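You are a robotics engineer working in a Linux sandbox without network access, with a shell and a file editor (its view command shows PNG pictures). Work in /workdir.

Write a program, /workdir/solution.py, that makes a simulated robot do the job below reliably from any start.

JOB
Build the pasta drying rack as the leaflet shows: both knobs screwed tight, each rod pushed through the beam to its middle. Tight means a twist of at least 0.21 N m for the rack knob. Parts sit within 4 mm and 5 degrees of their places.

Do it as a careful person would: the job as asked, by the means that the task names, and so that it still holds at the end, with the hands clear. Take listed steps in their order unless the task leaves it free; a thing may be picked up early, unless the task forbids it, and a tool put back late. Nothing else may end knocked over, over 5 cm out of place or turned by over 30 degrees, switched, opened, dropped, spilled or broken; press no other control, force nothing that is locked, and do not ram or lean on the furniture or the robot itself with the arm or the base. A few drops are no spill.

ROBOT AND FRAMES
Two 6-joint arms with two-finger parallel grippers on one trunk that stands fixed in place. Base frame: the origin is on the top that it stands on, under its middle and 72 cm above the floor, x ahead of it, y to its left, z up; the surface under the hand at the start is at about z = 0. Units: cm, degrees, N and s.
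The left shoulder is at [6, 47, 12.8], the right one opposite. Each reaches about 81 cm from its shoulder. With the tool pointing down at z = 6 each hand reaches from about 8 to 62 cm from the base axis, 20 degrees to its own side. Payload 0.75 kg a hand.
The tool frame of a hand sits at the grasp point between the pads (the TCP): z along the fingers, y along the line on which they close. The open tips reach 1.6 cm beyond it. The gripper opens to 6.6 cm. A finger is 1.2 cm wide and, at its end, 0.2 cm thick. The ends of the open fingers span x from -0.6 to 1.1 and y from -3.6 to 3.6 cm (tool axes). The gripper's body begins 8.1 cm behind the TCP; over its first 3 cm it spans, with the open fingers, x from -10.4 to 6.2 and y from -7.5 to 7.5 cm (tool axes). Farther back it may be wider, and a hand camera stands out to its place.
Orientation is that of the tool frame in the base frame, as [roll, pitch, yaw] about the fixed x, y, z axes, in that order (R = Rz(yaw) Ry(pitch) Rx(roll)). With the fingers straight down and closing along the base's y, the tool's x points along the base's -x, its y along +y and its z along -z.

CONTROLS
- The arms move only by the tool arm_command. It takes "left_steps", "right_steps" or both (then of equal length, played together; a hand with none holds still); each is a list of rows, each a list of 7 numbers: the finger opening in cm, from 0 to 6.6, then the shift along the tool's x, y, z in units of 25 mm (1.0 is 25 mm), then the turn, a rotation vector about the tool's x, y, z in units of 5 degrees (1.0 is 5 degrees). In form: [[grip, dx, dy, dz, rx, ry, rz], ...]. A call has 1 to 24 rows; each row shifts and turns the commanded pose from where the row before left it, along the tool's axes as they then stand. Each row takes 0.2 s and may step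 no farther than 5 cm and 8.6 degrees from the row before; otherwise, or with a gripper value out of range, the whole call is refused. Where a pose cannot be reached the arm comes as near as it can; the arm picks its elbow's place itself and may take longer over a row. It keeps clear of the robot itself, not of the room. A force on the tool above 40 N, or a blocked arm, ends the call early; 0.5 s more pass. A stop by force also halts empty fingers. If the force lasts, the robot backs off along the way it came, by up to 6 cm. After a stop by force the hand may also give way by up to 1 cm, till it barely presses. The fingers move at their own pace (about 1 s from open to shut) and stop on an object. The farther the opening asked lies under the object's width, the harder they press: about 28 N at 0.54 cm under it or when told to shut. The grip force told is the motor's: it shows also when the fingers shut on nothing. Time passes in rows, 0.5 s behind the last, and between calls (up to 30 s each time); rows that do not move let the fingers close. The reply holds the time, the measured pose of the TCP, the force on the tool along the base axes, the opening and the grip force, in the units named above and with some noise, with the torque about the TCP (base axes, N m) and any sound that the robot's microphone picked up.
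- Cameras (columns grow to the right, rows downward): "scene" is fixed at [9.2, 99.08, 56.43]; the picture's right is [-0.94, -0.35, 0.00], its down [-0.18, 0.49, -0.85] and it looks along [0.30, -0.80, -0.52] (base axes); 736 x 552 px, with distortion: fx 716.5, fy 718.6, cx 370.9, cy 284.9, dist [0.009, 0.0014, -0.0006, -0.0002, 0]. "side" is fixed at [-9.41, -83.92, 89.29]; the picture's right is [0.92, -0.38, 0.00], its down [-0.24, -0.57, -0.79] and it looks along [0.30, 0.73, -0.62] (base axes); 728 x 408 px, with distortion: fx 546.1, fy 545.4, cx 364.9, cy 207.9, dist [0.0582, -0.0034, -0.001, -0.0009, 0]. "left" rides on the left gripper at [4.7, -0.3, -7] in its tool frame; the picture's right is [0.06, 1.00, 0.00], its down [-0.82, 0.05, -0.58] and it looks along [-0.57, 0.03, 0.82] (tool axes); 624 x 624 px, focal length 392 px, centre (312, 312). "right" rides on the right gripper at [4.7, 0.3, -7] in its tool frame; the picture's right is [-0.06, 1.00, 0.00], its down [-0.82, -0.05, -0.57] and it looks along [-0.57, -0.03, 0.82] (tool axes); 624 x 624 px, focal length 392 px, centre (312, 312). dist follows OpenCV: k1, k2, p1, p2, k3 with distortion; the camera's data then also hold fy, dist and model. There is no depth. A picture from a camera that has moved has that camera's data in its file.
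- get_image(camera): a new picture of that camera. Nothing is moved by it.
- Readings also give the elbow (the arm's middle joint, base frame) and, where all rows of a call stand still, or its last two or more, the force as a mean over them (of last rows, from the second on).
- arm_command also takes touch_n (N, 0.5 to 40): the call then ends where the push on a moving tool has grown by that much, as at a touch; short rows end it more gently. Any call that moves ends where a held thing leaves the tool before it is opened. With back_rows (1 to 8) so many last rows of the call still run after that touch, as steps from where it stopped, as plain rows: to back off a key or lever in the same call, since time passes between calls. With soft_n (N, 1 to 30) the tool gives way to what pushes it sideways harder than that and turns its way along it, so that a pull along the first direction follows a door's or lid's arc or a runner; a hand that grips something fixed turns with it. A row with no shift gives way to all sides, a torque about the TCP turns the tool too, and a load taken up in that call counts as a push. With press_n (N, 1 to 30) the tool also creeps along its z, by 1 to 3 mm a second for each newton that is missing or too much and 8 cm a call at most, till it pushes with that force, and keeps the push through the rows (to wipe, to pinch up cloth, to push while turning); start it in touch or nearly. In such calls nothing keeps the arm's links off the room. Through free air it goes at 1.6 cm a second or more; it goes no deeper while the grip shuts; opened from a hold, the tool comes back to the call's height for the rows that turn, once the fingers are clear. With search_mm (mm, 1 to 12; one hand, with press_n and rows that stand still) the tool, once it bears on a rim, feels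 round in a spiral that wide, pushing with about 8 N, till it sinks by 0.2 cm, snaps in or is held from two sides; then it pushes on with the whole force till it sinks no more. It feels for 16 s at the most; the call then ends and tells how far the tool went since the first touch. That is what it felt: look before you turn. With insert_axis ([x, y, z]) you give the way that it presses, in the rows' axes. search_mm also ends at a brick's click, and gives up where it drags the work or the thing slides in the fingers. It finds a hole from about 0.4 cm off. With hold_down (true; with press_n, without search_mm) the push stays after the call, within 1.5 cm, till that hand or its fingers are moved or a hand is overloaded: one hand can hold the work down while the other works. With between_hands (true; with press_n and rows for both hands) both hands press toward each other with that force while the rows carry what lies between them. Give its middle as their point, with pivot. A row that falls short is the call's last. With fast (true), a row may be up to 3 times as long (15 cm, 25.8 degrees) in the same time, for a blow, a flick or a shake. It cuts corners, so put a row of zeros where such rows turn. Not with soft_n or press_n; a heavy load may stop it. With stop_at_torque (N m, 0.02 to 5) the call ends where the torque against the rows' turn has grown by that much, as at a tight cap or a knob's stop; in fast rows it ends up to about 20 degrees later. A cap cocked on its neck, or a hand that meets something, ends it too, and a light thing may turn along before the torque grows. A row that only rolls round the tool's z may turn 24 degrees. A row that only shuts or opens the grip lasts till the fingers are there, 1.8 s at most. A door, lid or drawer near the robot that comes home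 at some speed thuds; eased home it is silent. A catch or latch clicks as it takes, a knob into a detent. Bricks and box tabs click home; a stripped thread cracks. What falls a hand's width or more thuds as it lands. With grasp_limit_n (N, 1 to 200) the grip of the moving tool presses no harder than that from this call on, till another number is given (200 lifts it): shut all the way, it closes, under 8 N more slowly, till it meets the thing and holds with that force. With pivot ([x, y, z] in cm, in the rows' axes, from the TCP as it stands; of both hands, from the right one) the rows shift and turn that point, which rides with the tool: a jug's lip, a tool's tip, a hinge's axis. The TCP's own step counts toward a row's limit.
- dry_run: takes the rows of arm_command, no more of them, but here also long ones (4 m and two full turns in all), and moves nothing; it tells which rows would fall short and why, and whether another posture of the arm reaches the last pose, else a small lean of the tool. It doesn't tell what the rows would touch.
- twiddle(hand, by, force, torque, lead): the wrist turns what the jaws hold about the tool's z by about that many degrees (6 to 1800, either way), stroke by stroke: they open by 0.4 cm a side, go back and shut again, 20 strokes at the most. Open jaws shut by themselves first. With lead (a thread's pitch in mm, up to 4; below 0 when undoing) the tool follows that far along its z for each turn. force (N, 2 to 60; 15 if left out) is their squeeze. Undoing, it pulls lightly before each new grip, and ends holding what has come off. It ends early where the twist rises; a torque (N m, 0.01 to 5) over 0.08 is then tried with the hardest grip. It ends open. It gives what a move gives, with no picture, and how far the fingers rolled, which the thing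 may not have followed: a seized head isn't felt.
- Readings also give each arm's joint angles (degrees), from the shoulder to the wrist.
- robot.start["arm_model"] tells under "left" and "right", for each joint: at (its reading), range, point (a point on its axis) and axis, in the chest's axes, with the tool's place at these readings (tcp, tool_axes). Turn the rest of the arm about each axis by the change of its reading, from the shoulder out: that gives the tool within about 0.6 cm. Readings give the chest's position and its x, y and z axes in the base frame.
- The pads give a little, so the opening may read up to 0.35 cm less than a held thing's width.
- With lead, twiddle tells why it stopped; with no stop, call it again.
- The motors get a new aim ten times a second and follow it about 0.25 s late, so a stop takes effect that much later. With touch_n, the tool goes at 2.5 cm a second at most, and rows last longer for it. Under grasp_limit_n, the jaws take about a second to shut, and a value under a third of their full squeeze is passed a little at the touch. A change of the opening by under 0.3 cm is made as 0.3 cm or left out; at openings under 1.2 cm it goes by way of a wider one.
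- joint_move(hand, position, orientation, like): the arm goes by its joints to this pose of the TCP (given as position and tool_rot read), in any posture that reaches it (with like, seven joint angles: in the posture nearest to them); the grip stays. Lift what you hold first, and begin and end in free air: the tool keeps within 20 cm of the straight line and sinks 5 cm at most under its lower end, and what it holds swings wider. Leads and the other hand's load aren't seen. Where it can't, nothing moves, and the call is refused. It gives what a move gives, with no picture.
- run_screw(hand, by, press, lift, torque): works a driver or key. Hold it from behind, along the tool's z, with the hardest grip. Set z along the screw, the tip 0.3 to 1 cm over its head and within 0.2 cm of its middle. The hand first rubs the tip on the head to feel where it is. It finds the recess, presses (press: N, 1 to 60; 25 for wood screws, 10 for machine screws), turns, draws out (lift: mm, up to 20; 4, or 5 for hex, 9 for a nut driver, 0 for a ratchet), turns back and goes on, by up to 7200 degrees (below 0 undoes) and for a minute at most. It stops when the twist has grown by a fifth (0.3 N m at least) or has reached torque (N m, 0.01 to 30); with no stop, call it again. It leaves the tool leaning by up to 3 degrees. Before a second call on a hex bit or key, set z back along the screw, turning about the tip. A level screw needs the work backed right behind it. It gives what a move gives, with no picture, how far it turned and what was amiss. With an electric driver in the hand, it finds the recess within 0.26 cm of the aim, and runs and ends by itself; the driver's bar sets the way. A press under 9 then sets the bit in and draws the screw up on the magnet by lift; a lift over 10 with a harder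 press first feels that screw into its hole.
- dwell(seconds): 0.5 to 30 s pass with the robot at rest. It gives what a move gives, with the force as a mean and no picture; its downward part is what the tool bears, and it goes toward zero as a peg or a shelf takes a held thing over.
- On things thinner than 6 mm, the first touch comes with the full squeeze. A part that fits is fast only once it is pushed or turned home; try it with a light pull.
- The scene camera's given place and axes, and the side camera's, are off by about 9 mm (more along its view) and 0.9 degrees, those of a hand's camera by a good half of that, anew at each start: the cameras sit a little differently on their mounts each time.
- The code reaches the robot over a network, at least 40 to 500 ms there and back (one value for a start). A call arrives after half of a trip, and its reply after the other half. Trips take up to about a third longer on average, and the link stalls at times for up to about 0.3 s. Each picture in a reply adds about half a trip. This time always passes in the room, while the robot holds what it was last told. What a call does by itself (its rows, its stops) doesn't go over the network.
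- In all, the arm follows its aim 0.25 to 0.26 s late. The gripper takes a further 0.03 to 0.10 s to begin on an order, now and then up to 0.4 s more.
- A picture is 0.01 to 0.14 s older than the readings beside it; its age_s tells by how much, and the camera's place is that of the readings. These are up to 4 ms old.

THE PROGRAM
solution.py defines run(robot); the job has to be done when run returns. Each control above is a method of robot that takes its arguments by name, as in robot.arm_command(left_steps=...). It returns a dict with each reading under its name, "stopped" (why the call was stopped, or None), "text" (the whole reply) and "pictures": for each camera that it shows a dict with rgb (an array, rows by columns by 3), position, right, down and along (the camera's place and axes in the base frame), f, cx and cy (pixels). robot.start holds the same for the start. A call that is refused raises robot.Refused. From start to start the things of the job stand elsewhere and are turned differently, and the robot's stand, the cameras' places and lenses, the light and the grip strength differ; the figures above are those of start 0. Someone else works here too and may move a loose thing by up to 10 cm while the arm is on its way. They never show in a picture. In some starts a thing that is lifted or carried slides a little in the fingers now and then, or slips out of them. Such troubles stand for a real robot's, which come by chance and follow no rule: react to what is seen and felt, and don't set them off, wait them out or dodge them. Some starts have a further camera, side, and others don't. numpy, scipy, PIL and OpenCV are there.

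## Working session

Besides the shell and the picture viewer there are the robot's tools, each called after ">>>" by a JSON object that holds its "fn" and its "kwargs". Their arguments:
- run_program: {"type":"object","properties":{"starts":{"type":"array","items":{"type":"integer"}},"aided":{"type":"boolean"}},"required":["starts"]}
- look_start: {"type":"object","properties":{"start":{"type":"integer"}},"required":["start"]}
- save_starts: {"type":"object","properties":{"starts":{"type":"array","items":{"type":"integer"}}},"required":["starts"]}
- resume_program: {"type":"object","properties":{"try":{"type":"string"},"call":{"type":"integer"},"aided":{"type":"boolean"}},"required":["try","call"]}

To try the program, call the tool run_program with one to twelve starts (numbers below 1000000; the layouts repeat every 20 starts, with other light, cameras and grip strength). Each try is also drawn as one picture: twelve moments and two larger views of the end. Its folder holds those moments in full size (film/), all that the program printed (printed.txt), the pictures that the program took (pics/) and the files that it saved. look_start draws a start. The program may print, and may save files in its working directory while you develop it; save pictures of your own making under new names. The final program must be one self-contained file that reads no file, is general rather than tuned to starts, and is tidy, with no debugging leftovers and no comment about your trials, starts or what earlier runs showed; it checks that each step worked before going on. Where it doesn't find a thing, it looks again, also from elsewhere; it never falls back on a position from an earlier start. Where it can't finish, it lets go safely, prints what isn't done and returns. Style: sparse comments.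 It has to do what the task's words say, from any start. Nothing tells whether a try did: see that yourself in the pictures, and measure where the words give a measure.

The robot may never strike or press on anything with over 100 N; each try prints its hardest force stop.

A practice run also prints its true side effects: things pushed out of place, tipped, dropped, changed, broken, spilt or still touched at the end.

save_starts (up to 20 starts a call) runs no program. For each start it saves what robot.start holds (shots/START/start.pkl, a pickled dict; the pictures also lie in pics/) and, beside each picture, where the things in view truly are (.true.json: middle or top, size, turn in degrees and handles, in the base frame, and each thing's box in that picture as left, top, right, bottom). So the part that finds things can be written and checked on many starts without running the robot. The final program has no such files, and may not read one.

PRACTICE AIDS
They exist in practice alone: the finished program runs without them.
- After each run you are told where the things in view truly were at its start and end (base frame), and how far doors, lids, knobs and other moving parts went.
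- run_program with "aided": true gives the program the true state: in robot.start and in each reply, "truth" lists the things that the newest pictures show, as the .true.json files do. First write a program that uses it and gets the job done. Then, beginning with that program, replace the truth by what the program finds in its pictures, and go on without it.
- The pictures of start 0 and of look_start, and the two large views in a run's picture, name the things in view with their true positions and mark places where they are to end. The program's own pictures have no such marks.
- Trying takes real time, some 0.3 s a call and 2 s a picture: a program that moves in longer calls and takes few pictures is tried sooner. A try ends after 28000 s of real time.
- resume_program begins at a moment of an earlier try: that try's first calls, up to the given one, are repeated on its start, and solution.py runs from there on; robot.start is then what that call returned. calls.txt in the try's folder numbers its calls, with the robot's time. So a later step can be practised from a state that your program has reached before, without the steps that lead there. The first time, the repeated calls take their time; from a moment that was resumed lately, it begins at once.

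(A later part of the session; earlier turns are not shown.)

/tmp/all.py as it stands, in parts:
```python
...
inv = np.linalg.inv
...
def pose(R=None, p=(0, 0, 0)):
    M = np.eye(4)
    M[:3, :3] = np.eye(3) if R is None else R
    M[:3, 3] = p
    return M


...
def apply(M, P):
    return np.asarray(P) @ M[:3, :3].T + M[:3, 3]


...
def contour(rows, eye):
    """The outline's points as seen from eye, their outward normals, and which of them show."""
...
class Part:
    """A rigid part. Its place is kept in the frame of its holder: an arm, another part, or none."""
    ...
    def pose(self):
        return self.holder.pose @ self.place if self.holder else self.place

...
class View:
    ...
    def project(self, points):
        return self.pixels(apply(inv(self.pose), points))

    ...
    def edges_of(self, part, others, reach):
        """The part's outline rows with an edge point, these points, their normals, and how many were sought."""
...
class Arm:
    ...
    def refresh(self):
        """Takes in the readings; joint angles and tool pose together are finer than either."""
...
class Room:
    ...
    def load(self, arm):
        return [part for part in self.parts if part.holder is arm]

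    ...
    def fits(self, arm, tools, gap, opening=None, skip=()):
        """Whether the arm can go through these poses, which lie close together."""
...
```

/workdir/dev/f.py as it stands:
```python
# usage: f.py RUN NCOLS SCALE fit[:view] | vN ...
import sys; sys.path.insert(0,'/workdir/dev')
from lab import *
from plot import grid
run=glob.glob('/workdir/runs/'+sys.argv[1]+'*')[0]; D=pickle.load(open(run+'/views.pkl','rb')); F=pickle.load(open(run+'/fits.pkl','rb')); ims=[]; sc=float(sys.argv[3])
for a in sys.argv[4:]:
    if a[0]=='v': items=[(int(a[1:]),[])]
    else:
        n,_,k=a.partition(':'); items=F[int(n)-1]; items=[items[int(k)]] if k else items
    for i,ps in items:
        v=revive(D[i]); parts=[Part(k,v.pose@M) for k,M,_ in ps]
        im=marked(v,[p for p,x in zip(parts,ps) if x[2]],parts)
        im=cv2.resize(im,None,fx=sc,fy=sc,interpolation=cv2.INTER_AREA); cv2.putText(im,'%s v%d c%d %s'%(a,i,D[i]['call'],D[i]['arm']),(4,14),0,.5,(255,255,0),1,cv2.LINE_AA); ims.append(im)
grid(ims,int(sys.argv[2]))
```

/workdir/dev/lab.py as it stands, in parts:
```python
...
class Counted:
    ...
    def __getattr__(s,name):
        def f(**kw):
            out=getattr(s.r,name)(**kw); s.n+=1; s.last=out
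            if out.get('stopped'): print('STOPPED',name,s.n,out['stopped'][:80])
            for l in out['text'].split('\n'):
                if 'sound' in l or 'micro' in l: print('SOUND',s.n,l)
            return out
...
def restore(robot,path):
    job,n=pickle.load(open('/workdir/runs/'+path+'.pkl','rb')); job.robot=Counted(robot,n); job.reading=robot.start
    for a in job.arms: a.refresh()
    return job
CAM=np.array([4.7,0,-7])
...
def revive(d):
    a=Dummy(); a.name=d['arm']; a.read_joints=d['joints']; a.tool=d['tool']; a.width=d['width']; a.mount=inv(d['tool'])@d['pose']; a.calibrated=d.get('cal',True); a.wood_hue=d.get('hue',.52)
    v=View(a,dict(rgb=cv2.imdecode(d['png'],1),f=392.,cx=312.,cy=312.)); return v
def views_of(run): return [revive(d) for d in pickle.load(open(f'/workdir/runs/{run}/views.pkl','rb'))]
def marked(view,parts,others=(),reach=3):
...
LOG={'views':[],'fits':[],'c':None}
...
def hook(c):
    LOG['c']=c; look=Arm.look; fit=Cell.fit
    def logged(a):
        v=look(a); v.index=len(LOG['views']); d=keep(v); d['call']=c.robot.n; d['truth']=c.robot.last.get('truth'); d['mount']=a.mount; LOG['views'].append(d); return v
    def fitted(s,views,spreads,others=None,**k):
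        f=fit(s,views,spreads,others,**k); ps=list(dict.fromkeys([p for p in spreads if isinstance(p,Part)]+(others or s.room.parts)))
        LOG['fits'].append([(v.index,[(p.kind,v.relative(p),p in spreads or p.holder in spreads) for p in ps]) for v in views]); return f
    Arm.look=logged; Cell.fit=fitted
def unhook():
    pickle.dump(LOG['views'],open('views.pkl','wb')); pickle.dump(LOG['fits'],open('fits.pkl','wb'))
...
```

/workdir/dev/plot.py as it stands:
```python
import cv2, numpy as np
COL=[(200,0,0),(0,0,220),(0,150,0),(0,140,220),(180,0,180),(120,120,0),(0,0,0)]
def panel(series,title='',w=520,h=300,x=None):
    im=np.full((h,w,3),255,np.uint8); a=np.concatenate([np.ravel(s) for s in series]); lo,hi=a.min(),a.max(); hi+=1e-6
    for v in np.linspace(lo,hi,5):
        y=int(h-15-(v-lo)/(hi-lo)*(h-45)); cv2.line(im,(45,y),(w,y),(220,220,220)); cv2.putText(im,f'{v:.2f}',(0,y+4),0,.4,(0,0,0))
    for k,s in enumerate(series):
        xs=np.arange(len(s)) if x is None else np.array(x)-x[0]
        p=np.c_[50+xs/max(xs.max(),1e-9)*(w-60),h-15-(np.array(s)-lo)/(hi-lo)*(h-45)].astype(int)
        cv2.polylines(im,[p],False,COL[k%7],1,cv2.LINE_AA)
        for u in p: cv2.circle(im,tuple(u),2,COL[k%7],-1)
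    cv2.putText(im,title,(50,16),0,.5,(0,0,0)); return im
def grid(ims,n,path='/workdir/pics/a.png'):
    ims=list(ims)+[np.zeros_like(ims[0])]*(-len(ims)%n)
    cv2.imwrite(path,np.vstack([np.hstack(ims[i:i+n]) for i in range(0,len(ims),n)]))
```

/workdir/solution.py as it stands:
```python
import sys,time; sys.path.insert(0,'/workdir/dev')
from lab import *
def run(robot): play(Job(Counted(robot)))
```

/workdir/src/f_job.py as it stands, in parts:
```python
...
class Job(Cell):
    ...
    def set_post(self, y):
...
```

>>> {"fn": "run_program", "kwargs": {"starts": [1,2,3,5,7,8,10,11], "aided": true}}

```text
start 1: the program ran to its end; ended at 437 s after 186 calls; force stops 0; side effects: none; picture: runs/038_start1/film.png
truly, at the start (base frame, cm): drying rack base middle [36.1, 35.0, 1.3], turned -92.0 degrees; drilled beam middle [47.6, 35.5, 1.4], turned -92.0 degrees; rack post middle [26.9, 62.8, 1.1], turned -79.0 degrees; rack post middle [35.0, 54.2, 1.1], turned -90.0 degrees; drying rod middle [36.7, 9.4, 1.7], turned -100.0 degrees; drying rod middle [35.3, 5.6, 1.7], turned -100.0 degrees; drying rod middle [35.1, 1.6, 1.7], turned -100.0 degrees; drying rod middle [34.8, -2.4, 1.7], turned -100.0 degrees; drying rod middle [33.4, -6.2, 1.7], turned -100.0 degrees; drying rod middle [32.9, -10.2, 1.7], turned -100.0 degrees; drying rod middle [31.7, -14.0, 1.7], turned -100.0 degrees; rack knob middle [21.5, 41.0, 1.2], turned -57.0 degrees; rack knob middle [19.3, 26.6, 1.2], turned 83.0 degrees; pasta press stand middle [36.0, -41.0, 5.5], turned -90.0 degrees; spindle holder middle [36.0, -58.0, 1.8], turned -90.0 degrees; press handle middle [23.0, -45.0, 1.0], turned -90.0 degrees
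truly, at the end (base frame, cm): drying rack base middle [35.2, 38.0, 1.3], turned -98.0 degrees; drilled beam middle [47.6, 35.5, 1.4], turned -92.0 degrees; rack post middle [36.1, 10.8, 3.3], turned 80.0 degrees; rack post middle [35.1, 55.5, 1.1], turned -93.0 degrees; drying rod middle [36.8, 9.2, 1.7], turned -100.0 degrees; drying rod middle [35.3, 5.6, 1.7], turned -100.0 degrees; drying rod middle [35.1, 1.4, 1.7], turned -100.0 degrees; drying rod middle [34.8, -2.4, 1.7], turned -100.0 degrees; drying rod middle [33.4, -6.2, 1.7], turned -100.0 degrees; drying rod middle [32.9, -10.2, 1.7], turned -100.0 degrees; drying rod middle [31.7, -14.0, 1.7], turned -100.0 degrees; rack knob middle [21.5, 41.0, 1.2], turned -57.0 degrees; rack knob middle [19.3, 26.6, 1.2], turned 83.0 degrees; press barrel middle [32.0, -24.5, 4.8], turned -90.0 degrees; bronze pasta die middle [23.5, -24.0, 0.8], turned 0.0 degrees; press piston middle [23.0, -32.0, 1.3], turned 0.0 degrees

start 2: the program ran to its end; ended at 1759 s after 911 calls; force stops 0; side effects: none; picture: runs/038_start2/film.png
truly, at the start (base frame, cm): drying rack base middle [33.2, 10.2, 1.3], turned -94.0 degrees; drilled beam middle [45.9, 9.3, 1.4], turned -94.0 degrees; rack post middle [34.0, 41.8, 1.1], turned -95.0 degrees; rack post middle [29.5, 33.2, 1.1], turned -96.0 degrees; drying rod middle [31.9, -10.5, 1.7], turned -97.0 degrees; drying rod middle [30.7, -14.4, 1.7], turned -97.0 degrees; drying rod middle [30.7, -18.4, 1.7], turned -97.0 degrees; drying rod middle [30.5, -22.4, 1.7], turned -97.0 degrees; drying rod middle [29.3, -26.3, 1.7], turned -97.0 degrees; drying rod middle [29.0, -30.3, 1.7], turned -97.0 degrees; drying rod middle [28.0, -34.2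, 1.7], turned -97.0 degrees; rack knob middle [23.0, 13.1, 1.2], turned -98.0 degrees; rack knob middle [12.3, 21.0, 1.2], turned 174.0 degrees; rod rest middle [30.0, -22.5, 1.0], turned -97.0 degrees; drying rack leaflet middle [64.1, 19.8, 11.8], turned -88.0 degrees; press barrel middle [32.0, -44.5, 4.8], turned -90.0 degrees
truly, at the end (base frame, cm): drying rack base middle [33.9, 24.4, 1.3], turned -95.0 degrees; drilled beam middle [33.9, 24.4, 23.9], turned -95.0 degrees; rack post middle [32.6, 10.4, 13.5], turned 174.0 degrees; rack post middle [35.1, 38.3, 13.5], turned 175.0 degrees; drying rod middle [31.9, -10.5, 1.7], turned -97.0 degrees; drying rod middle [30.7, -14.4, 1.7], turned -97.0 degrees; drying rod middle [30.7, -18.4, 1.7], turned -97.0 degrees; drying rod middle [30.5, -22.4, 1.7], turned -97.0 degrees; drying rod middle [29.3, -26.3, 1.7], turned -97.0 degrees; drying rod middle [29.0, -30.3, 1.7], turned -97.0 degrees; drying rod middle [28.0, -34.2, 1.7], turned -97.0 degrees; rack knob middle [23.0, 12.3, 1.2], turned -106.0 degrees; rack knob middle [32.6, 10.4, 26.5], turned -34.0 degrees; rod rest middle [30.0, -22.5, 1.0], turned -97.0 degrees; press barrel middle [32.0, -44.5, 4.8], turned -90.0 degrees; bronze pasta die middle [23.5, -44.0, 0.8], turned 0.0 degrees

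start 3: the program ran to its end; ended at 1755 s after 936 calls; force stops 0; side effects: none; picture: runs/038_start3/film.png
truly, at the start (base frame, cm): drying rack base middle [35.4, 11.5, 1.3], turned -93.0 degrees; drilled beam middle [45.9, 9.9, 1.4], turned -86.0 degrees; rack post middle [38.2, 43.8, 1.1], turned -99.0 degrees; rack post middle [28.4, 33.2, 1.1], turned -83.0 degrees; drying rod middle [31.2, -10.4, 1.7], turned -98.0 degrees; drying rod middle [30.0, -14.3, 1.7], turned -98.0 degrees; drying rod middle [29.9, -18.3, 1.7], turned -98.0 degrees; drying rod middle [29.8, -22.3, 1.7], turned -98.0 degrees; drying rod middle [28.5, -26.2, 1.7], turned -98.0 degrees; drying rod middle [28.2, -30.2, 1.7], turned -98.0 degrees; drying rod middle [27.1, -34.1, 1.7], turned -98.0 degrees; rack knob middle [12.1, 13.2, 1.2], turned 132.0 degrees; rack knob middle [24.7, 20.9, 1.2], turned 83.0 degrees; rod rest middle [29.3, -22.4, 1.0], turned -98.0 degrees; drying rack leaflet middle [63.3, 9.7, 11.8], turned -91.0 degrees; press barrel middle [32.0, -44.5, 4.8], turned -90.0 degrees
truly, at the end (base frame, cm): drying rack base middle [36.2, 26.2, 1.3], turned -94.0 degrees; drilled beam middle [36.3, 26.2, 23.9], turned -94.0 degrees; rack post middle [35.3, 12.2, 13.5], turned 175.0 degrees; rack post middle [37.1, 40.2, 13.5], turned 176.0 degrees; drying rod middle [31.2, -10.4, 1.7], turned -98.0 degrees; drying rod middle [30.0, -14.3, 1.7], turned -98.0 degrees; drying rod middle [29.9, -18.3, 1.7], turned -98.0 degrees; drying rod middle [29.8, -22.3, 1.7], turned -98.0 degrees; drying rod middle [28.5, -26.2, 1.7], turned -98.0 degrees; drying rod middle [28.2, -30.2, 1.7], turned -98.0 degrees; drying rod middle [27.1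, -34.1, 1.7], turned -98.0 degrees; rack knob middle [11.2, 13.0, 1.2], turned 142.0 degrees; rack knob middle [35.3, 12.2, 26.5], turned -139.0 degrees; rod rest middle [29.3, -22.4, 1.0], turned -98.0 degrees; press barrel middle [32.0, -44.5, 4.8], turned -90.0 degrees; bronze pasta die middle [23.5, -44.0, 0.8], turned 0.0 degrees

start 5: the program ran to its end; ended at 1862 s after 807 calls; force stops 0; side effects: none; picture: runs/038_start5/film.png
truly, at the start (base frame, cm): drying rack base middle [31.9, 17.5, 1.3], turned -94.0 degrees; drilled beam middle [43.8, 16.1, 1.4], turned 84.0 degrees; rack post middle [43.7, 48.8, 1.1], turned -100.0 degrees; rack post middle [34.2, 37.5, 1.1], turned -90.0 degrees; drying rod middle [30.9, -5.4, 1.7], turned -93.0 degrees; drying rod middle [30.0, -9.3, 1.7], turned -93.0 degrees; drying rod middle [30.3, -13.4, 1.7], turned -93.0 degrees; drying rod middle [30.5, -17.4, 1.7], turned -93.0 degrees; drying rod middle [29.7, -21.3, 1.7], turned -93.0 degrees; drying rod middle [29.7, -25.3, 1.7], turned -93.0 degrees; drying rod middle [29.0, -29.3, 1.7], turned -93.0 degrees; rack knob middle [19.3, 8.9, 1.2], turned -29.0 degrees; rack knob middle [15.5, 21.3, 1.2], turned 102.0 degrees; rod rest middle [30.0, -17.4, 1.0], turned -93.0 degrees; drying rack leaflet middle [62.8, 11.8, 11.8], turned -94.0 degrees; press barrel middle [32.0, -39.5, 4.8], turned -90.0 degrees
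truly, at the end (base frame, cm): drying rack base middle [32.1, 23.1, 1.3], turned -94.0 degrees; drilled beam middle [32.1, 23.2, 23.9], turned 86.0 degrees; rack post middle [31.0, 9.1, 13.5], turned 174.0 degrees; rack post middle [33.2, 37.1, 13.5], turned 175.0 degrees; drying rod middle [30.9, -5.4, 1.7], turned -93.0 degrees; drying rod middle [30.0, -9.3, 1.7], turned -93.0 degrees; drying rod middle [30.3, -13.4, 1.7], turned -93.0 degrees; drying rod middle [30.5, -17.4, 1.7], turned -93.0 degrees; drying rod middle [29.7, -21.3, 1.7], turned -93.0 degrees; drying rod middle [29.7, -25.3, 1.7], turned -93.0 degrees; drying rod middle [29.0, -29.3, 1.7], turned -93.0 degrees; rack knob middle [19.1, 8.6, 1.2], turned -28.0 degrees; rack knob middle [31.0, 9.1, 26.5], turned 78.0 degrees; press barrel middle [32.0, -39.5, 4.8], turned -90.0 degrees; rod rest middle [30.0, -17.4, 1.0], turned -93.0 degrees; bronze pasta die middle [23.5, -39.0, 0.8], turned 0.0 degrees

start 7: the program ran to its end; ended at 1563 s after 751 calls; force stops 0; side effects: dr knob0 on the floor; picture: runs/038_start7/film.png
truly, at the start (base frame, cm): drying rack base middle [33.2, 14.2, 1.3], turned -83.0 degrees; drilled beam middle [44.0, 13.8, 1.4], turned -90.0 degrees; rack post middle [35.2, 40.2, 1.1], turned -92.0 degrees; rack post middle [34.0, 33.8, 1.1], turned -90.0 degrees; drying rod middle [25.9, -6.6, 1.7], turned -96.0 degrees; drying rod middle [24.8, -10.5, 1.7], turned -96.0 degrees; drying rod middle [24.9, -14.5, 1.7], turned -96.0 degrees; drying rod middle [24.9, -18.5, 1.7], turned -96.0 degrees; drying rod middle [23.7, -22.4, 1.7], turned -96.0 degrees; drying rod middle [23.5, -26.4, 1.7], turned -96.0 degrees; drying rod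 middle [22.6, -30.4, 1.7], turned -96.0 degrees; rack knob middle [14.2, 4.9, 1.2], turned -27.0 degrees; rack knob middle [20.7, 22.2, 1.2], turned -24.0 degrees; rod rest middle [24.4, -18.6, 1.0], turned -96.0 degrees; drying rack leaflet middle [62.6, 8.6, 11.8], turned -94.0 degrees; press barrel middle [32.0, -44.5, 4.8], turned -90.0 degrees
truly, at the end (base frame, cm): drying rack base middle [31.8, 24.9, 1.3], turned -84.0 degrees; drilled beam middle [31.9, 25.0, 23.9], turned -84.0 degrees; rack post middle [33.3, 11.0, 13.5], turned -175.0 degrees; rack post middle [30.4, 38.9, 13.5], turned -174.0 degrees; drying rod middle [25.9, -6.6, 1.7], turned -96.0 degrees; drying rod middle [24.8, -10.5, 1.7], turned -96.0 degrees; drying rod middle [24.9, -14.5, 1.7], turned -96.0 degrees; drying rod middle [24.9, -18.5, 1.7], turned -96.0 degrees; drying rod middle [23.7, -22.4, 1.7], turned -96.0 degrees; drying rod middle [23.5, -26.4, 1.7], turned -96.0 degrees; drying rod middle [22.6, -30.4, 1.7], turned -96.0 degrees; rack knob middle [11.0, 56.1, -70.5], turned -89.0 degrees; rack knob middle [33.3, 11.0, 26.5], turned 116.0 degrees; rod rest middle [24.4, -18.6, 1.0], turned -96.0 degrees; press barrel middle [32.0, -44.5, 4.8], turned -90.0 degrees; bronze pasta die middle [23.5, -44.0, 0.8], turned 0.0 degrees

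start 8: the program ran to its end; ended at 1974 s after 899 calls; force stops 0; side effects: none; picture: runs/038_start8/film.png
truly, at the start (base frame, cm): drying rack base middle [34.9, 24.8, 1.3], turned -84.0 degrees; drilled beam middle [45.5, 22.0, 1.4], turned -89.0 degrees; rack post middle [44.1, 49.2, 1.1], turned -89.0 degrees; rack post middle [32.3, 44.9, 1.1], turned -88.0 degrees; drying rod middle [34.1, 0.1, 1.7], turned -101.0 degrees; drying rod middle [32.6, -3.7, 1.7], turned -101.0 degrees; drying rod middle [32.4, -7.7, 1.7], turned -101.0 degrees; drying rod middle [32.0, -11.7, 1.7], turned -101.0 degrees; drying rod middle [30.6, -15.5, 1.7], turned -101.0 degrees; drying rod middle [30.1, -19.5, 1.7], turned -101.0 degrees; drying rod middle [28.8, -23.4, 1.7], turned -101.0 degrees; rack knob middle [9.2, 21.4, 1.2], turned -14.0 degrees; rack knob middle [15.6, 33.1, 1.2], turned -147.0 degrees; pasta press stand middle [36.0, -51.0, 5.5], turned -90.0 degrees; pasta dough middle [42.0, -34.0, 3.5], turned 0.0 degrees; press barrel middle [32.0, -34.5, 4.8], turned -90.0 degrees
truly, at the end (base frame, cm): drying rack base middle [34.6, 27.2, 1.3], turned -84.0 degrees; drilled beam middle [34.6, 27.1, 23.9], turned -84.0 degrees; rack post middle [33.2, 41.1, 13.5], turned -174.0 degrees; rack post middle [36.0, 13.2, 13.5], turned -175.0 degrees; drying rod middle [34.1, 0.1, 1.7], turned -101.0 degrees; drying rod middle [32.6, -3.7, 1.7], turned -101.0 degrees; drying rod middle [32.4, -7.7, 1.7], turned -101.0 degrees; drying rod middle [32.0, -11.7, 1.7], turned -101.0 degrees; drying rod middle [30.6, -15.5, 1.7], turned -101.0 degrees; drying rod middle [30.1, -19.5, 1.7], turned -101.0 degrees; drying rod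 middle [28.8, -23.4, 1.7], turned -101.0 degrees; rack knob middle [9.1, 20.5, 1.2], turned -11.0 degrees; rack knob middle [36.0, 13.2, 26.5], turned -35.0 degrees; press barrel middle [32.0, -34.5, 4.8], turned -90.0 degrees; bronze pasta die middle [23.5, -34.0, 0.8], turned 0.0 degrees; pasta dough middle [42.0, -34.0, 3.5], turned 0.0 degrees

start 10: the program ran to its end; ended at 2025 s after 1073 calls; force stops 0; side effects: none; picture: runs/038_start10/film.png
truly, at the start (base frame, cm): drying rack base middle [30.2, 13.4, 1.3], turned -87.0 degrees; drilled beam middle [42.5, 15.0, 1.4], turned -99.0 degrees; rack post middle [27.0, 41.3, 1.1], turned -82.0 degrees; rack post middle [34.3, 34.4, 1.1], turned -90.0 degrees; drying rod middle [27.6, -10.4, 1.7], turned -104.0 degrees; drying rod middle [25.9, -14.1, 1.7], turned -104.0 degrees; drying rod middle [25.4, -18.1, 1.7], turned -104.0 degrees; drying rod middle [24.8, -22.1, 1.7], turned -104.0 degrees; drying rod middle [23.1, -25.8, 1.7], turned -104.0 degrees; drying rod middle [22.3, -29.7, 1.7], turned -104.0 degrees; drying rod middle [20.9, -33.5, 1.7], turned -104.0 degrees; rack knob middle [18.7, 18.0, 1.2], turned 74.0 degrees; rack knob middle [16.9, 26.0, 1.2], turned -145.0 degrees; rod rest middle [24.3, -22.1, 1.0], turned -104.0 degrees; drying rack leaflet middle [64.9, 10.2, 11.8], turned -91.0 degrees; press barrel middle [32.0, -44.5, 4.8], turned -90.0 degrees
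truly, at the end (base frame, cm): drying rack base middle [29.7, 23.2, 1.3], turned -87.0 degrees; drilled beam middle [29.7, 23.2, 23.9], turned -87.0 degrees; rack post middle [30.5, 9.2, 13.5], turned -178.0 degrees; rack post middle [28.9, 37.1, 13.5], turned -177.0 degrees; drying rod middle [27.6, -10.4, 1.7], turned -104.0 degrees; drying rod middle [25.9, -14.1, 1.7], turned -104.0 degrees; drying rod middle [25.4, -18.1, 1.7], turned -104.0 degrees; drying rod middle [24.8, -22.1, 1.7], turned -104.0 degrees; drying rod middle [23.1, -25.8, 1.7], turned -104.0 degrees; drying rod middle [22.3, -29.7, 1.7], turned -104.0 degrees; drying rod middle [20.9, -33.5, 1.7], turned -104.0 degrees; rack knob middle [46.5, 35.3, 1.2], turned 28.0 degrees; rack knob middle [30.5, 9.2, 26.5], turned -6.0 degrees; rod rest middle [24.3, -22.1, 1.0], turned -104.0 degrees; press barrel middle [32.0, -44.5, 4.8], turned -90.0 degrees; bronze pasta die middle [23.5, -44.0, 0.8], turned 0.0 degrees

start 11: the program ran to its end; ended at 1712 s after 866 calls; force stops 0; side effects: none; picture: runs/038_start11/film.png
truly, at the start (base frame, cm): drying rack base middle [31.4, 11.8, 1.3], turned -88.0 degrees; drilled beam middle [44.6, 8.7, 1.4], turned -82.0 degrees; rack post middle [36.2, 44.0, 1.1], turned -77.0 degrees; rack post middle [27.9, 33.6, 1.1], turned -94.0 degrees; drying rod middle [27.5, -9.1, 1.7], turned -100.0 degrees; drying rod middle [26.1, -12.9, 1.7], turned -100.0 degrees; drying rod middle [25.9, -16.9, 1.7], turned -100.0 degrees; drying rod middle [25.6, -20.9, 1.7], turned -100.0 degrees; drying rod middle [24.2, -24.7, 1.7], turned -100.0 degrees; drying rod middle [23.7, -28.7, 1.7], turned -100.0 degrees; drying rod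 middle [22.5, -32.6, 1.7], turned -100.0 degrees; rack knob middle [10.8, 15.8, 1.2], turned -3.0 degrees; rack knob middle [19.7, 12.5, 1.2], turned 156.0 degrees; rod rest middle [25.0, -20.9, 1.0], turned -100.0 degrees; drying rack leaflet middle [63.8, 14.1, 11.8], turned -96.0 degrees; press barrel middle [32.0, -44.5, 4.8], turned -90.0 degrees
truly, at the end (base frame, cm): drying rack base middle [30.4, 23.7, 1.3], turned -88.0 degrees; drilled beam middle [30.3, 23.8, 23.9], turned -88.0 degrees; rack post middle [30.8, 9.7, 13.5], turned -180.0 degrees; rack post middle [30.0, 37.7, 13.5], turned -178.0 degrees; drying rod middle [27.5, -9.1, 1.7], turned -100.0 degrees; drying rod middle [26.1, -12.9, 1.7], turned -100.0 degrees; drying rod middle [25.9, -16.9, 1.7], turned -100.0 degrees; drying rod middle [25.6, -20.9, 1.7], turned -100.0 degrees; drying rod middle [24.2, -24.7, 1.7], turned -100.0 degrees; drying rod middle [23.7, -28.7, 1.7], turned -100.0 degrees; drying rod middle [22.5, -32.6, 1.7], turned -100.0 degrees; rack knob middle [30.8, 9.7, 26.5], turned -129.0 degrees; rack knob middle [48.7, 44.6, 1.2], turned 15.0 degrees; rod rest middle [25.0, -20.9, 1.0], turned -100.0 degrees; press barrel middle [32.0, -44.5, 4.8], turned -90.0 degrees; bronze pasta die middle [23.5, -44.0, 0.8], turned 0.0 degrees
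```

```bash
cd /workdir; for s in 1 2 3 5 7 8 10 11; do echo "--- $s"; grep -E "^(the |rod |calib|find|bring|GAVE|CRASH|ALL|SOUND|real)|stroke|inspect knob" runs/038_start$s/printed.txt | cut -c1-150 | head -12; done
```

```text
--- 1
the right post: the rack is not where it was
the right post: the rack is not where it was
the right post: the rack is not where it was
the right post: the rack is not where it was
the right post: the rack is not where it was
the right post: the rack is not where it was
the right post: the rack is not where it was
the right post: the rack is not where it was
GAVE UP the right post
real 278 cpu 17 t 436.6 
--- 2
f62   stroke 6 [-0.06  0.   -0.04 -0.04 -0.04 -0.04] [0.   0.13 0.16 0.22 0.24 0.23 0.05]
f62   stroke 7 [-0.06  0.   -0.04 -0.04 -0.04 -0.04] [0.   0.14 0.31 0.31 0.36]
f66   inspect knob -14.0 50 0.52 0.05 [ 0.   -0.01 -0.07 -0.02  0.46 -0.  ]
the right knob: not right yet
f70   inspect knob -14.0 49 0.51 0.05 [-0.   -0.02 -0.07 -0.03  0.33 -0.  ]
the right knob: cannot see how the knob sits in the hand
the right knob: cannot see how the knob sits in the hand
the right knob: cannot see how the knob sits in the hand
the right knob: cannot see how the knob sits in the hand
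the right knob: cannot see how the knob sits in the hand
the right knob: the knob is not where it was
f281   inspect knob -14.0 47 0.49 0.05 [ 0.   -0.01 -0.08 -0.    0.37 -0.  ]
--- 3
f71   stroke 6 [-0.   -0.   -0.07 -0.03 -0.05 -0.03] [0.   0.   0.03 0.   0.02 0.01 0.03]
f71   stroke 7 [-0.   -0.   -0.07 -0.03 -0.05 -0.03] [0.   0.06 0.1  0.07 0.06 0.13 0.15 0.21 0.19 0.33]
f75   inspect knob -14.0 53 0.55 0.05 [-0.01 -0.01 -0.13 -0.03  0.26  0.  ]
the right knob: not right yet
f79   inspect knob -14.0 53 0.55 0.05 [-0.01 -0.02 -0.15  0.15  0.41 -0.  ]
the right knob: cannot see how the knob sits in the hand
the right knob: the knob is not where it was
f153   inspect knob -14.0 52 0.54 0.05 [-0.01 -0.01 -0.13  0.11  0.32 -0.  ]
the right knob: cannot see how the knob sits in the hand
the right knob: cannot see how the knob sits in the hand
the right knob: cannot see how the knob sits in the hand
the right knob: cannot see how the knob sits in the hand
--- 5
f62   stroke 7 [-0.03 -0.04 -0.06 -0.04 -0.04 -0.03 -0.03] [0.   0.15 0.12 0.22 0.25 0.3  0.37]
the right knob: the left arm cannot reach [31.  9. 34.]
the right knob: the left arm cannot reach [31. 10. 34.]
f66   inspect knob -14.0 47 0.49 0.05 [-0.01 -0.04 -0.09  0.08  0.2  -0.  ]
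the right knob: cannot see how the knob sits in the hand
the right knob: cannot see how the knob sits in the hand
the right knob: cannot see how the knob sits in the hand
the right knob: cannot see how the knob sits in the hand
the right knob: cannot see how the knob sits in the hand
the right knob: cannot see how the knob sits in the hand
GAVE UP the right knob
real 1575 cpu 62 t 1861.3 
--- 7
f64   stroke 6 [-0.01 -0.01 -0.01 -0.03  0.01 -0.08] [0.   0.2  0.16 0.23 0.27 0.34]
f68   inspect knob -14.0 50 0.52 0.05 [-0.01 -0.03 -0.16  0.18  0.34 -0.  ]
the right knob: not right yet
f72   inspect knob -14.0 48 0.5 0.05 [-0.01 -0.03 -0.18  0.08  0.25 -0.  ]
the right knob: cannot see how the knob sits in the hand
the right knob: cannot see how the knob sits in the hand
the right knob: cannot see how the knob sits in the hand
the right knob: cannot see how the knob sits in the hand
the right knob: the right arm did not get to [ 26. -26.  24.]
the right knob: the knob slipped out of the left hand
f232   inspect knob -14.0 44 0.46 0.05 [-0.02 -0.03 -0.16  0.03  0.16 -0.  ]
the right knob: the left arm did not get to [17. 34. 24.]
--- 8
f78   stroke 6 [-0.06 -0.04  0.01 -0.04 -0.02 -0.07] [0.   0.08 0.18 0.21 0.18 0.28 0.33]
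f82   inspect knob -14.0 50 0.52 0.05 [ 0.01  0.01 -0.13 -0.02  0.27  0.  ]
the right knob: not right yet
f86   inspect knob -14.0 52 0.54 0.05 [ 0.01  0.01 -0.13 -0.01  0.28 -0.  ]
the right knob: cannot see how the knob sits in the hand
the right knob: the knob is not where it was
f157   inspect knob -14.0 51 0.53 0.05 [ 0.02  0.   -0.12  0.01  0.32 -0.  ]
the right knob: cannot see how the knob sits in the hand
the right knob: cannot see how the knob sits in the hand
the right knob: cannot see how the knob sits in the hand
the right knob: cannot see how the knob sits in the hand
the right knob: cannot see how the knob sits in the hand
--- 10
the right post: cannot see how the post sits in the hand
the right post: the base is not to be seen
the beam: the beam slipped out of the left hand
f185   stroke 6 [-0.03 -0.04  0.02 -0.03 -0.01 -0.05] [0.   0.03 0.03 0.03 0.01 0.04 0.01 0.   0.01 0.  ]
f185   stroke 7 [-0.03 -0.04  0.02 -0.03 -0.01 -0.05] [0.   0.18 0.16 0.18 0.23 0.26 0.3  0.29 0.21]
f189   inspect knob -14.0 50 0.52 0.05 [-0.   -0.03 -0.13  0.09  0.4  -0.  ]
the right knob: not right yet
f193   inspect knob -14.0 51 0.53 0.05 [ 0.01 -0.03 -0.15  0.03  0.32 -0.  ]
the right knob: cannot see how the knob sits in the hand
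the right knob: cannot see how the knob sits in the hand
the right knob: the knob slipped out of the left hand
f278   inspect knob -14.0 52 0.54 0.05 [-0.   -0.03 -0.14  0.08  0.25 -0.  ]
--- 11
f67   stroke 7 [-0.03 -0.09 -0.04 -0.03 -0.02 -0.1  -0.06] [0.   0.06 0.02 0.01 0.   0.  ]
f67   stroke 8 [-0.03 -0.09 -0.04 -0.03 -0.02 -0.1  -0.06] [0.   0.17 0.15 0.24 0.26 0.35]
f71   inspect knob -14.0 49 0.51 0.05 [ 0.01 -0.01 -0.06  0.04  0.36 -0.  ]
the right knob: not right yet
f75   inspect knob -14.0 50 0.52 0.05 [ 0.01 -0.01 -0.06  0.1   0.37 -0.  ]
the right knob: cannot see how the knob sits in the hand
the right knob: cannot see how the knob sits in the hand
the right knob: cannot see how the knob sits in the hand
the right knob: cannot see how the knob sits in the hand
the right knob: cannot see how the knob sits in the hand
the right knob: the knob slipped out of the left hand
f258   inspect knob -14.0 52 0.54 0.05 [ 0.02 -0.02 -0.06  0.03  0.43 -0.  ]
```

```bash
cd /workdir; for s in 1 2 3 5 7 8 10 11; do echo "$s $(stat -c '%y' runs/038_start$s/c0.pkl runs/038_start$s/views.pkl runs/038_start$s/film.png | cut -c12-19 | tr '\n' ' ') $(grep -E '^real' runs/038_start$s/printed.txt)"; done; stat -c '%y' solution.py; python dev/f.py 038_start2 4 0.5 66 70 72 v$(python -c "print(0)") >/dev/null 2>&1; grep -n -A14 "## the right knob" runs/038_start2/printed.txt | cut -c1-150 | head -40; grep -A30 "## the right post" runs/038_start1/printed.txt | cut -c1-150
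```

```text
1 14:42:16 14:44:45 00:00:00  real 278 cpu 17 t 436.6 
2 14:41:34 15:05:08 00:00:00  real 1500 cpu 71 t 1759.4 
3 14:41:35 15:06:06 00:00:00  real 1569 cpu 72 t 1754.5 
5 14:41:32 15:06:13 00:00:00  real 1575 cpu 62 t 1861.3 
7 14:41:51 15:02:05 00:00:00  real 1326 cpu 56 t 1562.8 
8 14:41:37 15:07:44 00:00:00  real 1659 cpu 68 t 1973.4 
10 14:41:29 15:07:56 00:00:00  real 1677 cpu 84 t 2025.3 
11 14:41:37 15:04:54 00:00:00  real 1486 cpu 64 t 1712.2 
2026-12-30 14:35:47.087766421 +0000
76:## the right knob
77-f58   locate knob 1.0 48 [-0.05 -0.06  0.  ]
78-f59   locate knob 1.0 50 [-0.05  0.05  0.  ]
79-f59   grasp off [-0.09 -0.05  0.04 -0.22 -0.16  0.04]
80-f60   in hand knob 0 1.0 33 [ 0.07 -0.03 -0.09 -0.    0.64  0.  ]
81-f61   rack 1.0 160 [ 0.01 -0.05 -0.02  0.09 -0.14 -0.07]
82-f62   beam 0.94 200 [ 0.01 -0.04  0.01  0.04  0.14 -0.08]
83-f62   knob at [ -0.03 -13.96   3.12]
84-STOPPED arm_command 308 stopped in row 20 (left hand): the torque grew by the amount asked; the commande
85-f62   stop left False 5.7 24 [ 0.16  0.15 -0.45]
86-f62   stroke 6 [-0.06  0.   -0.04 -0.04 -0.04 -0.04] [0.   0.13 0.16 0.22 0.24 0.23 0.05]
87-STOPPED arm_command 323 stopped in row 3 (left hand): the torque grew by the amount asked; the commanded
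88-f62   stop left True 1.1 24 [-0.28 -0.05  0.31]
89-f62   stroke 7 [-0.06  0.   -0.04 -0.04 -0.04 -0.04] [0.   0.14 0.31 0.31 0.36]
90-f62   anchor left True [ 0.02 -0.12  0.64 -1.13  0.14 -0.17]
## the right post
f15   locate post 1.0 114 [ 0.06 -0.04 -0.02]
f16   locate post 1.0 74 [0.02 0.05 0.01]
f16   grasp off [-0.01  0.02  0.02  0.24  0.08 -0.06]
f17   in hand post 0 0.96 48 [-0.05 -0.09 -0.18  1.2   0.01 -0.58]
f18   in hand post 0 1.0 50 [ 0.   -0.09  0.01  1.17  0.01 -0.55]
f19   in hand post 0 0.94 48 [ 0.27 -0.06  0.03  0.77  3.92 -0.37]
f20   rack 1.0 92 [-0.03 -0.04  0.   -0.   -0.   -0.04]
f20   stop left True 2.1 7 [3.01 1.13 2.41]
f20   stop left True 5.6 24 [-4.26 -1.62 -2.36]
f20   foot [-1.   -1.74 -3.59]
f20   anchor left True [-0.14 -0.1   0.01  0.15 -0.16 -0.21]
f21   rack 0.11 42 [-0.4  -0.   -0.03 -0.01 -0.   -0.7 ]
the right post: the rack is not where it was
f22   rack 0.08 20 [-0.32 -0.    0.   -0.    0.   -0.07]
the right post: the rack is not where it was
f23   rack 0.11 28 [-0.43  0.01  0.   -0.    0.    0.04]
the right post: the rack is not where it was
f24   rack 0.11 26 [-0.39 -0.01 -0.   -0.    0.    0.12]
the right post: the rack is not where it was
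f25   rack 0.1 31 [-0.42 -0.04 -0.03 -0.01  0.    0.41]
the right post: the rack is not where it was
f26   rack 0.13 43 [-0.3  -0.05 -0.02 -0.01 -0.   -0.57]
the right post: the rack is not where it was
f27   rack 0.11 29 [-0.43 -0.01  0.    0.    0.    0.24]
the right post: the rack is not where it was
f28   rack 0.12 31 [-0.49 -0.04 -0.   -0.    0.    0.27]
the right post: the rack is not where it was
GAVE UP the right post
real 278 cpu 17 t 436.6 
```

```bash
cd /workdir; sed -i "s/glob.glob('\/workdir\/runs\/'+sys.argv\[1\]+'\*')\[0\]/sorted(glob.glob('\/workdir\/runs\/'+sys.argv[1]+'*'),key=len)[0]/" dev/f.py; python - <<'E'
import sys; sys.path.insert(0,'/workdir/dev')
from lab import *
from plot import grid
ims=[]
for run,n in (('038_start2',66),('038_start7',68),('038_start10',189)):
    D=pickle.load(open(f'runs/{run}/views.pkl','rb')); F=pickle.load(open(f'runs/{run}/fits.pkl','rb'))
    for i,ps in F[n-1]:
        v=revive(D[i]); parts=[Part(k,v.pose@M) for k,M,_ in ps]; k=[p for p,x in zip(parts,ps) if x[2]]
        u=v.project(k[0].pose[:3,3]); M=np.array([[4,0,200-4*u[0]],[0,4,200-4*u[1]]])
        im=cv2.warpAffine(v.rgb[:,:,::-1],M,(400,400),flags=cv2.INTER_CUBIC)
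        P,_,ok=contour(k[0].outline,apply(inv(k[0].pose),v.pose[:3,3]))
        for p in v.project(apply(k[0].pose,P[ok])): cv2.circle(im,tuple(int(a) for a in M@[*p,1]),2,(255,0,0),-1)
        rows,t,nn,_=v.edges_of(k[0],parts,3)
        for p in t: cv2.circle(im,tuple(int(a) for a in M@[*p,1]),2,(0,255,0),-1)
        ims.append(im)
grid(ims,3)
E
head -12 runs/038_start1/printed.txt | cut -c1-160;  sed -n '/^12[0-9] /p;/^13[0-9] /p' runs/038_start1/calls.txt | tr '\n' ';'
```

```text
## calibration
f0   anchor right True [ 0.18  0.    0.56 -0.    1.33 -0.  ]
f0   anchor left True [-0.09 -0.07  0.49 -0.58  0.86 -0.  ]
f0   no sight left
f0   no sight left
f0   no sight left
f0 left [2.3 1.3 1.6 1.5 0.8 1.1 1.  1.3] [-0.    0.13  0.16 -0.2   2.62  2.74] 0.39
f0 right [2.3 1.3 1.6 1.4 0.8 1.2 0.9 1.3 1.7 2.  0.7 1.2 0.9 1.3] [ 0.44 -0.3  -0.02  0.86 -0.64  0.91] 0.43
== checkpoint c0 call 77 t 224.9
## finding the parts
f3   found knob 1.0 [18.63 26.83  1.19]
f3   found knob 0.86 [20.69 41.2   1.19]
120 308.4 s get_image;121 311.0 s arm_command;122 313.4 s arm_command;123 315.1 s arm_command;124 316.8 s arm_command;125 318.9 s arm_command;126 321.1 s arm_command;127 326.7 s arm_command;128 332.2 s arm_command;129 337.9 s arm_command;130 343.3 s arm_command;131 348.7 s arm_command;132 349.9 s arm_command;133 351.0 s arm_command;134 352.6 s arm_command;135 353.8 s arm_command;136 354.9 s joint_move;137 360.6 s arm_command;138 361.6 s arm_command;139 362.9 s dwell;
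```

View /workdir/pics/a.png

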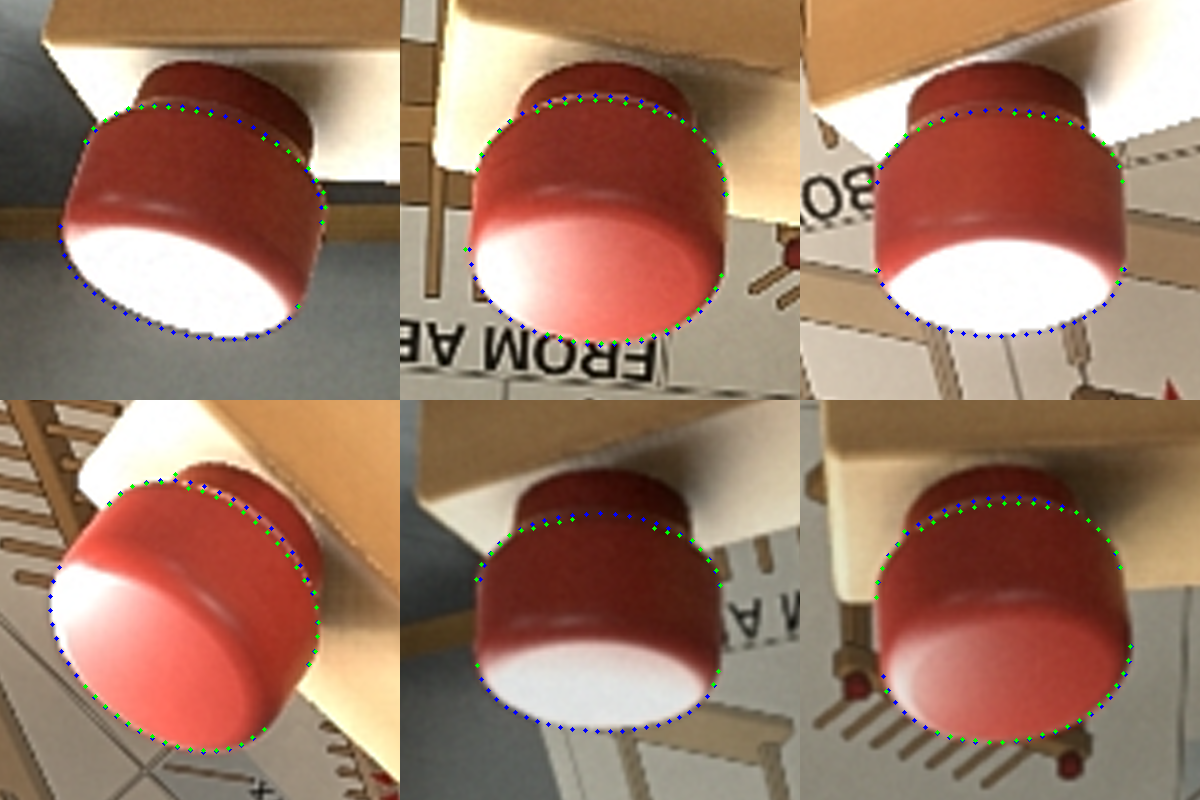

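```bash
cd /workdir; python - <<'E'
import sys; sys.path.insert(0,'/workdir/dev')
from lab import *
D=pickle.load(open('runs/038_start1/views.pkl','rb')); F=pickle.load(open('runs/038_start1/fits.pkl','rb'))
for n in range(16,22):
    for i,ps in F[n-1]: print(n,i,D[i]['call'],D[i]['joints'],D[i]['tool'][:3,3],D[i]['tool'][:3,2])
c,_=pickle.load(open('runs/038_start1/c1.pkl','rb')); print(c.left.lag,c.left.bias,c.base.pose[:3,3])
E
python dev/f.py 038_start1 3 0.62 17 18 19; ls runs/038_start1/film
```

```text
16 24 106 [ 62.52 -21.71 155.09 -53.11  34.58  87.39] [24.89 63.02  6.02] [ 0.58  0.07 -0.81]
17 25 116 [ -6.25  -9.93 137.03 -61.69  64.25 -63.03] [29.93 28.5  13.57] [-0.03 -0.81 -0.58]
18 26 118 [ -4.79   7.28 115.93 -59.81  67.21 -67.83] [40.15 28.39 13.66] [-0.03 -0.81 -0.58]
19 27 120 [-19.9    2.6  123.37 -68.67  53.74 -68.4 ] [35.84 20.31 13.42] [-0.   -0.82 -0.57]
20 25 116 [ -6.25  -9.93 137.03 -61.69  64.25 -63.03] [29.93 28.5  13.57] [-0.03 -0.81 -0.58]
20 26 118 [ -4.79   7.28 115.93 -59.81  67.21 -67.83] [40.15 28.39 13.66] [-0.03 -0.81 -0.58]
20 27 120 [-19.9    2.6  123.37 -68.67  53.74 -68.4 ] [35.84 20.31 13.42] [-0.   -0.82 -0.57]
21 28 140 [-38.08 -48.71 123.02 -11.48  66.54 -74.01] [21.28 30.69 29.4 ] [ 0.35 -0.51 -0.79]
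21 29 143 [-84.82   3.59  79.63  30.89 106.19 -78.61] [19.05 15.12 28.91] [ 0.46  0.28 -0.85]
[[ 0.18  0.06]
 [ 0.52  0.26]
 [ 0.4   0.46]
 [-0.04  0.12]
 [-0.13  0.21]
 [ 0.18  0.24]] [ 0.77  0.13  0.16 -0.2   2.62  2.75] [35.33 35.42  1.29]
00_0s.png
01_26s.png
02_47s.png
03_74s.png
04_102s.png
05_124s.png
06_158s.png
07_191s.png
08_243s.png
09_302s.png
10_361s.png
11_437s.png
```

View /workdir/pics/a.png

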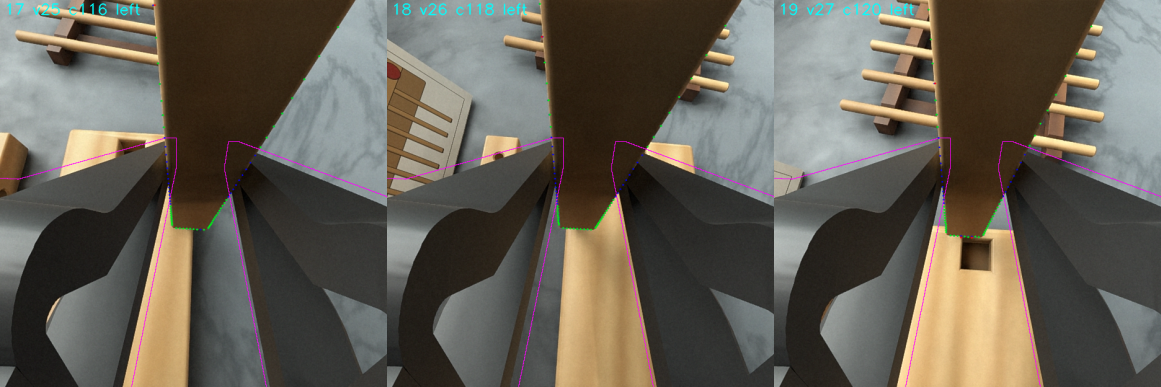

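```bash
cd /workdir; python - <<'E'
f='dev/lab.py'; s=open(f).read()
s=s.replace("            if out.get('stopped'): print('STOPPED'","""            h='right' if 'right_steps' in kw or 'right' in (kw.get('hand'),kw.get('camera')) else 'left'; c=LOG['c']; a=getattr(c,h,None)
            with open('trace.txt','a') as f: print(s.n,name[:3],h[0],len(kw.get(h+'_steps',())),out['t'],out[h+'_position'],out[h+'_joint angles'],'F',out[h+'_force'],'w',out[h+'_width'],out[h+'_grasp_force'],a and a.lag[:,0].round(1),file=f)
            if out.get('stopped') and 'torque' not in out['stopped']: print('STOPPED'""")
s=s.replace("    for a in job.arms: a.refresh()\n    return job","    for a in job.arms: a.refresh(); a.adrift=True\n    return job")
open(f,'w').write(s)
E
grep checkpoint runs/038_start1/printed.txt; cat > solution.py <<'E'
import sys,time; sys.path.insert(0,'/workdir/dev')
from lab import *
def run(robot):
    c=restore(robot,'038_start1/c1'); hook(c); c.left.adrift=c.right.adrift=False
    try: c.set_post(-14.)
    except Trouble as e: print(e)
    finally: unhook()
E
grep -A32 "## the right post" runs/038_start10/printed.txt | cut -c1-130; grep -B8 -A3 "beam slipped" runs/038_start10/printed.txt | cut -c1-150;  grep -B5 -A1 "knob slipped" runs/038_start{7,10,11}/printed.txt | cut -c26-170
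```

```text
== checkpoint c0 call 77 t 224.9
== checkpoint c1 call 99 t 271.9
## the right post
f24   locate post 1.0 113 [ 0.05  0.02 -0.01]
f25   locate post 1.0 77 [-0.18 -0.08  0.01]
f25   grasp off [-0.02  0.07  0.09  0.24 -0.    0.36]
f26   in hand post 0 0.07 2 [ 0.   -0.   -0.   -0.01  0.13  0.  ]
f27   in hand post 5 0.13 4 [-0.38  0.06 -0.    0.04 -6.92 -0.02]
f28   in hand post -5 0.07 2 [ 0.31 -0.01 -0.02  0.    4.61 -0.  ]
f29   in hand post 10 0.33 14 [ -0.75  -0.07  -0.03  -0.05 -12.78   0.01]
f30   in hand post -10 0.07 2 [ 0.76 -0.07 -0.08  0.04  9.8  -0.01]
f31   in hand post 16 0.73 33 [ -1.28  -0.14  -0.22  -0.22 -15.95   0.11]
f32   in hand post -16 0.03 1 [ 1.32 -0.03 -0.22  0.02 16.13 -0.01]
f33   in hand post 23 0.0 0 [ -1.83  -0.    -0.33  -0.   -23.    -0.  ]
f34   in hand post -23 0.0 0 [ 1.9   0.05 -0.45 -0.02 23.28  0.01]
the right post: cannot see how the post sits in the hand
the right post: the base is not to be seen
f37   found knob 1.0 [16.86 25.82  1.2 ]
f40   found beam 0.76 [42.39 14.86  1.38]
f57   found rod 0.98 [ 25.59 -18.36   1.66]
f57   found rod 0.98 [ 22.5  -29.93   1.69]
f57   found rod 0.97 [ 21.05 -33.68   1.69]
f57   found rod 0.96 [ 26.09 -14.36   1.67]
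f57   found rod 0.93 [ 24.94 -22.31   1.69]
f57   found rod 0.92 [ 23.29 -26.02   1.69]
f57   found rod 0.89 [ 27.73 -10.65   1.65]
f59   found knob 1.0 [16.86 25.76  1.19]
f63   found beam 0.82 [42.45 14.86  1.35]
f75   found post 0.77 [32.3  34.24  1.1 ]
f82   found rod 0.98 [ 25.58 -18.36   1.63]
f82   found rod 0.95 [ 22.51 -29.95   1.67]
f82   found rod 0.95 [ 26.01 -14.34   1.68]
f82   found rod 0.94 [ 23.3  -26.03   1.66]
f82   found rod 0.94 [ 24.95 -22.32   1.67]
f82   found rod 0.92 [ 21.06 -33.69   1.67]
f146   inspect post -14.0 187 0.85 0.08 [ 0.14 -0.05 -0.05  0.1   0.69 -0.85]
f147   rack 0.97 307 [-0.07 -0.11 -0.11  0.02  0.03 -0.06]
f148   inspect post 14.0 214 0.93 0.07 [ 0.03  0.03  0.07 -0.02  0.75 -0.9 ]
f149   locate beam 1.0 142 [ 0.07  0.12 -0.01]
f150   locate beam 1.0 122 [ 0.03 -0.1  -0.07]
f150   grasp off [ 0.07 -0.07  0.06 -0.05 -0.25 -0.23]
STOPPED arm_command 354 stopped in row 14 (left hand): the held thing left the tool; the commanded pose 
f150   stop left True 3.4 22 [12.21  7.41  9.13]
the beam: the beam slipped out of the left hand
f150   anchor left True [ 0.45 -0.08  0.87  0.98  1.2  -0.19]
f151   rack 0.95 333 [ 0.    0.09 -0.12  0.06  0.18  0.02]
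f153   inspect beam 0 28 0.08 0.16 [ 0.01  0.1   1.04 -0.74 -0.04 -0.02]
xt-f228   in hand knob -23 0.5 15 [ -0.3   -0.02   0.24   0.   -23.72   0.  ]
xt-the right knob: cannot see how the knob sits in the hand
xt-STOPPED arm_command 688 stopped in row 14 (left hand): the held thing left the tool; the commanded pose 
xt-f228   stop right True 3.6 24 [0.58 0.95 4.47]
xt-the right knob: the right arm did not get to [ 26. -26.  24.]
xt:the right knob: the knob slipped out of the left hand
xt-f229   rack 0.97 69 [-0.02 -0.    0.07 -0.09  0.26  0.09]

txt-f274   found rod 0.95 [ 26.02 -14.34   1.68]
txt-f274   found rod 0.94 [ 24.95 -22.32   1.68]
txt-f274   found rod 0.93 [ 23.28 -26.03   1.68]
txt-STOPPED arm_command 745 stopped in row 4 (left hand): the held thing left the tool; the commanded pose i
txt-f274   stop left True 2.2 24 [ 17.91 -31.34  -1.78]
txt:the right knob: the knob slipped out of the left hand
txt-f274   anchor left True [-0.08  0.15  0.51  0.91  0.46  0.05]

txt-f251   in hand knob 16 0.15 5 [-0.34 -0.09 -0.16  0.   15.55  0.  ]
txt-f252   in hand knob -16 0.16 5 [ -0.27  -0.09  -0.13   0.   -15.19   0.  ]
txt-f253   in hand knob 23 0.03 1 [-0.12  0.01  0.   -0.   22.95  0.  ]
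txt-f254   in hand knob -23 0.13 4 [ -0.15  -0.11  -0.11   0.01 -23.29   0.01]
txt-the right knob: cannot see how the knob sits in the hand
txt:the right knob: the knob slipped out of the left hand
txt-f255   rack 0.94 141 [ 0.08  0.01 -0.09  0.01 -0.36 -0.06]
```

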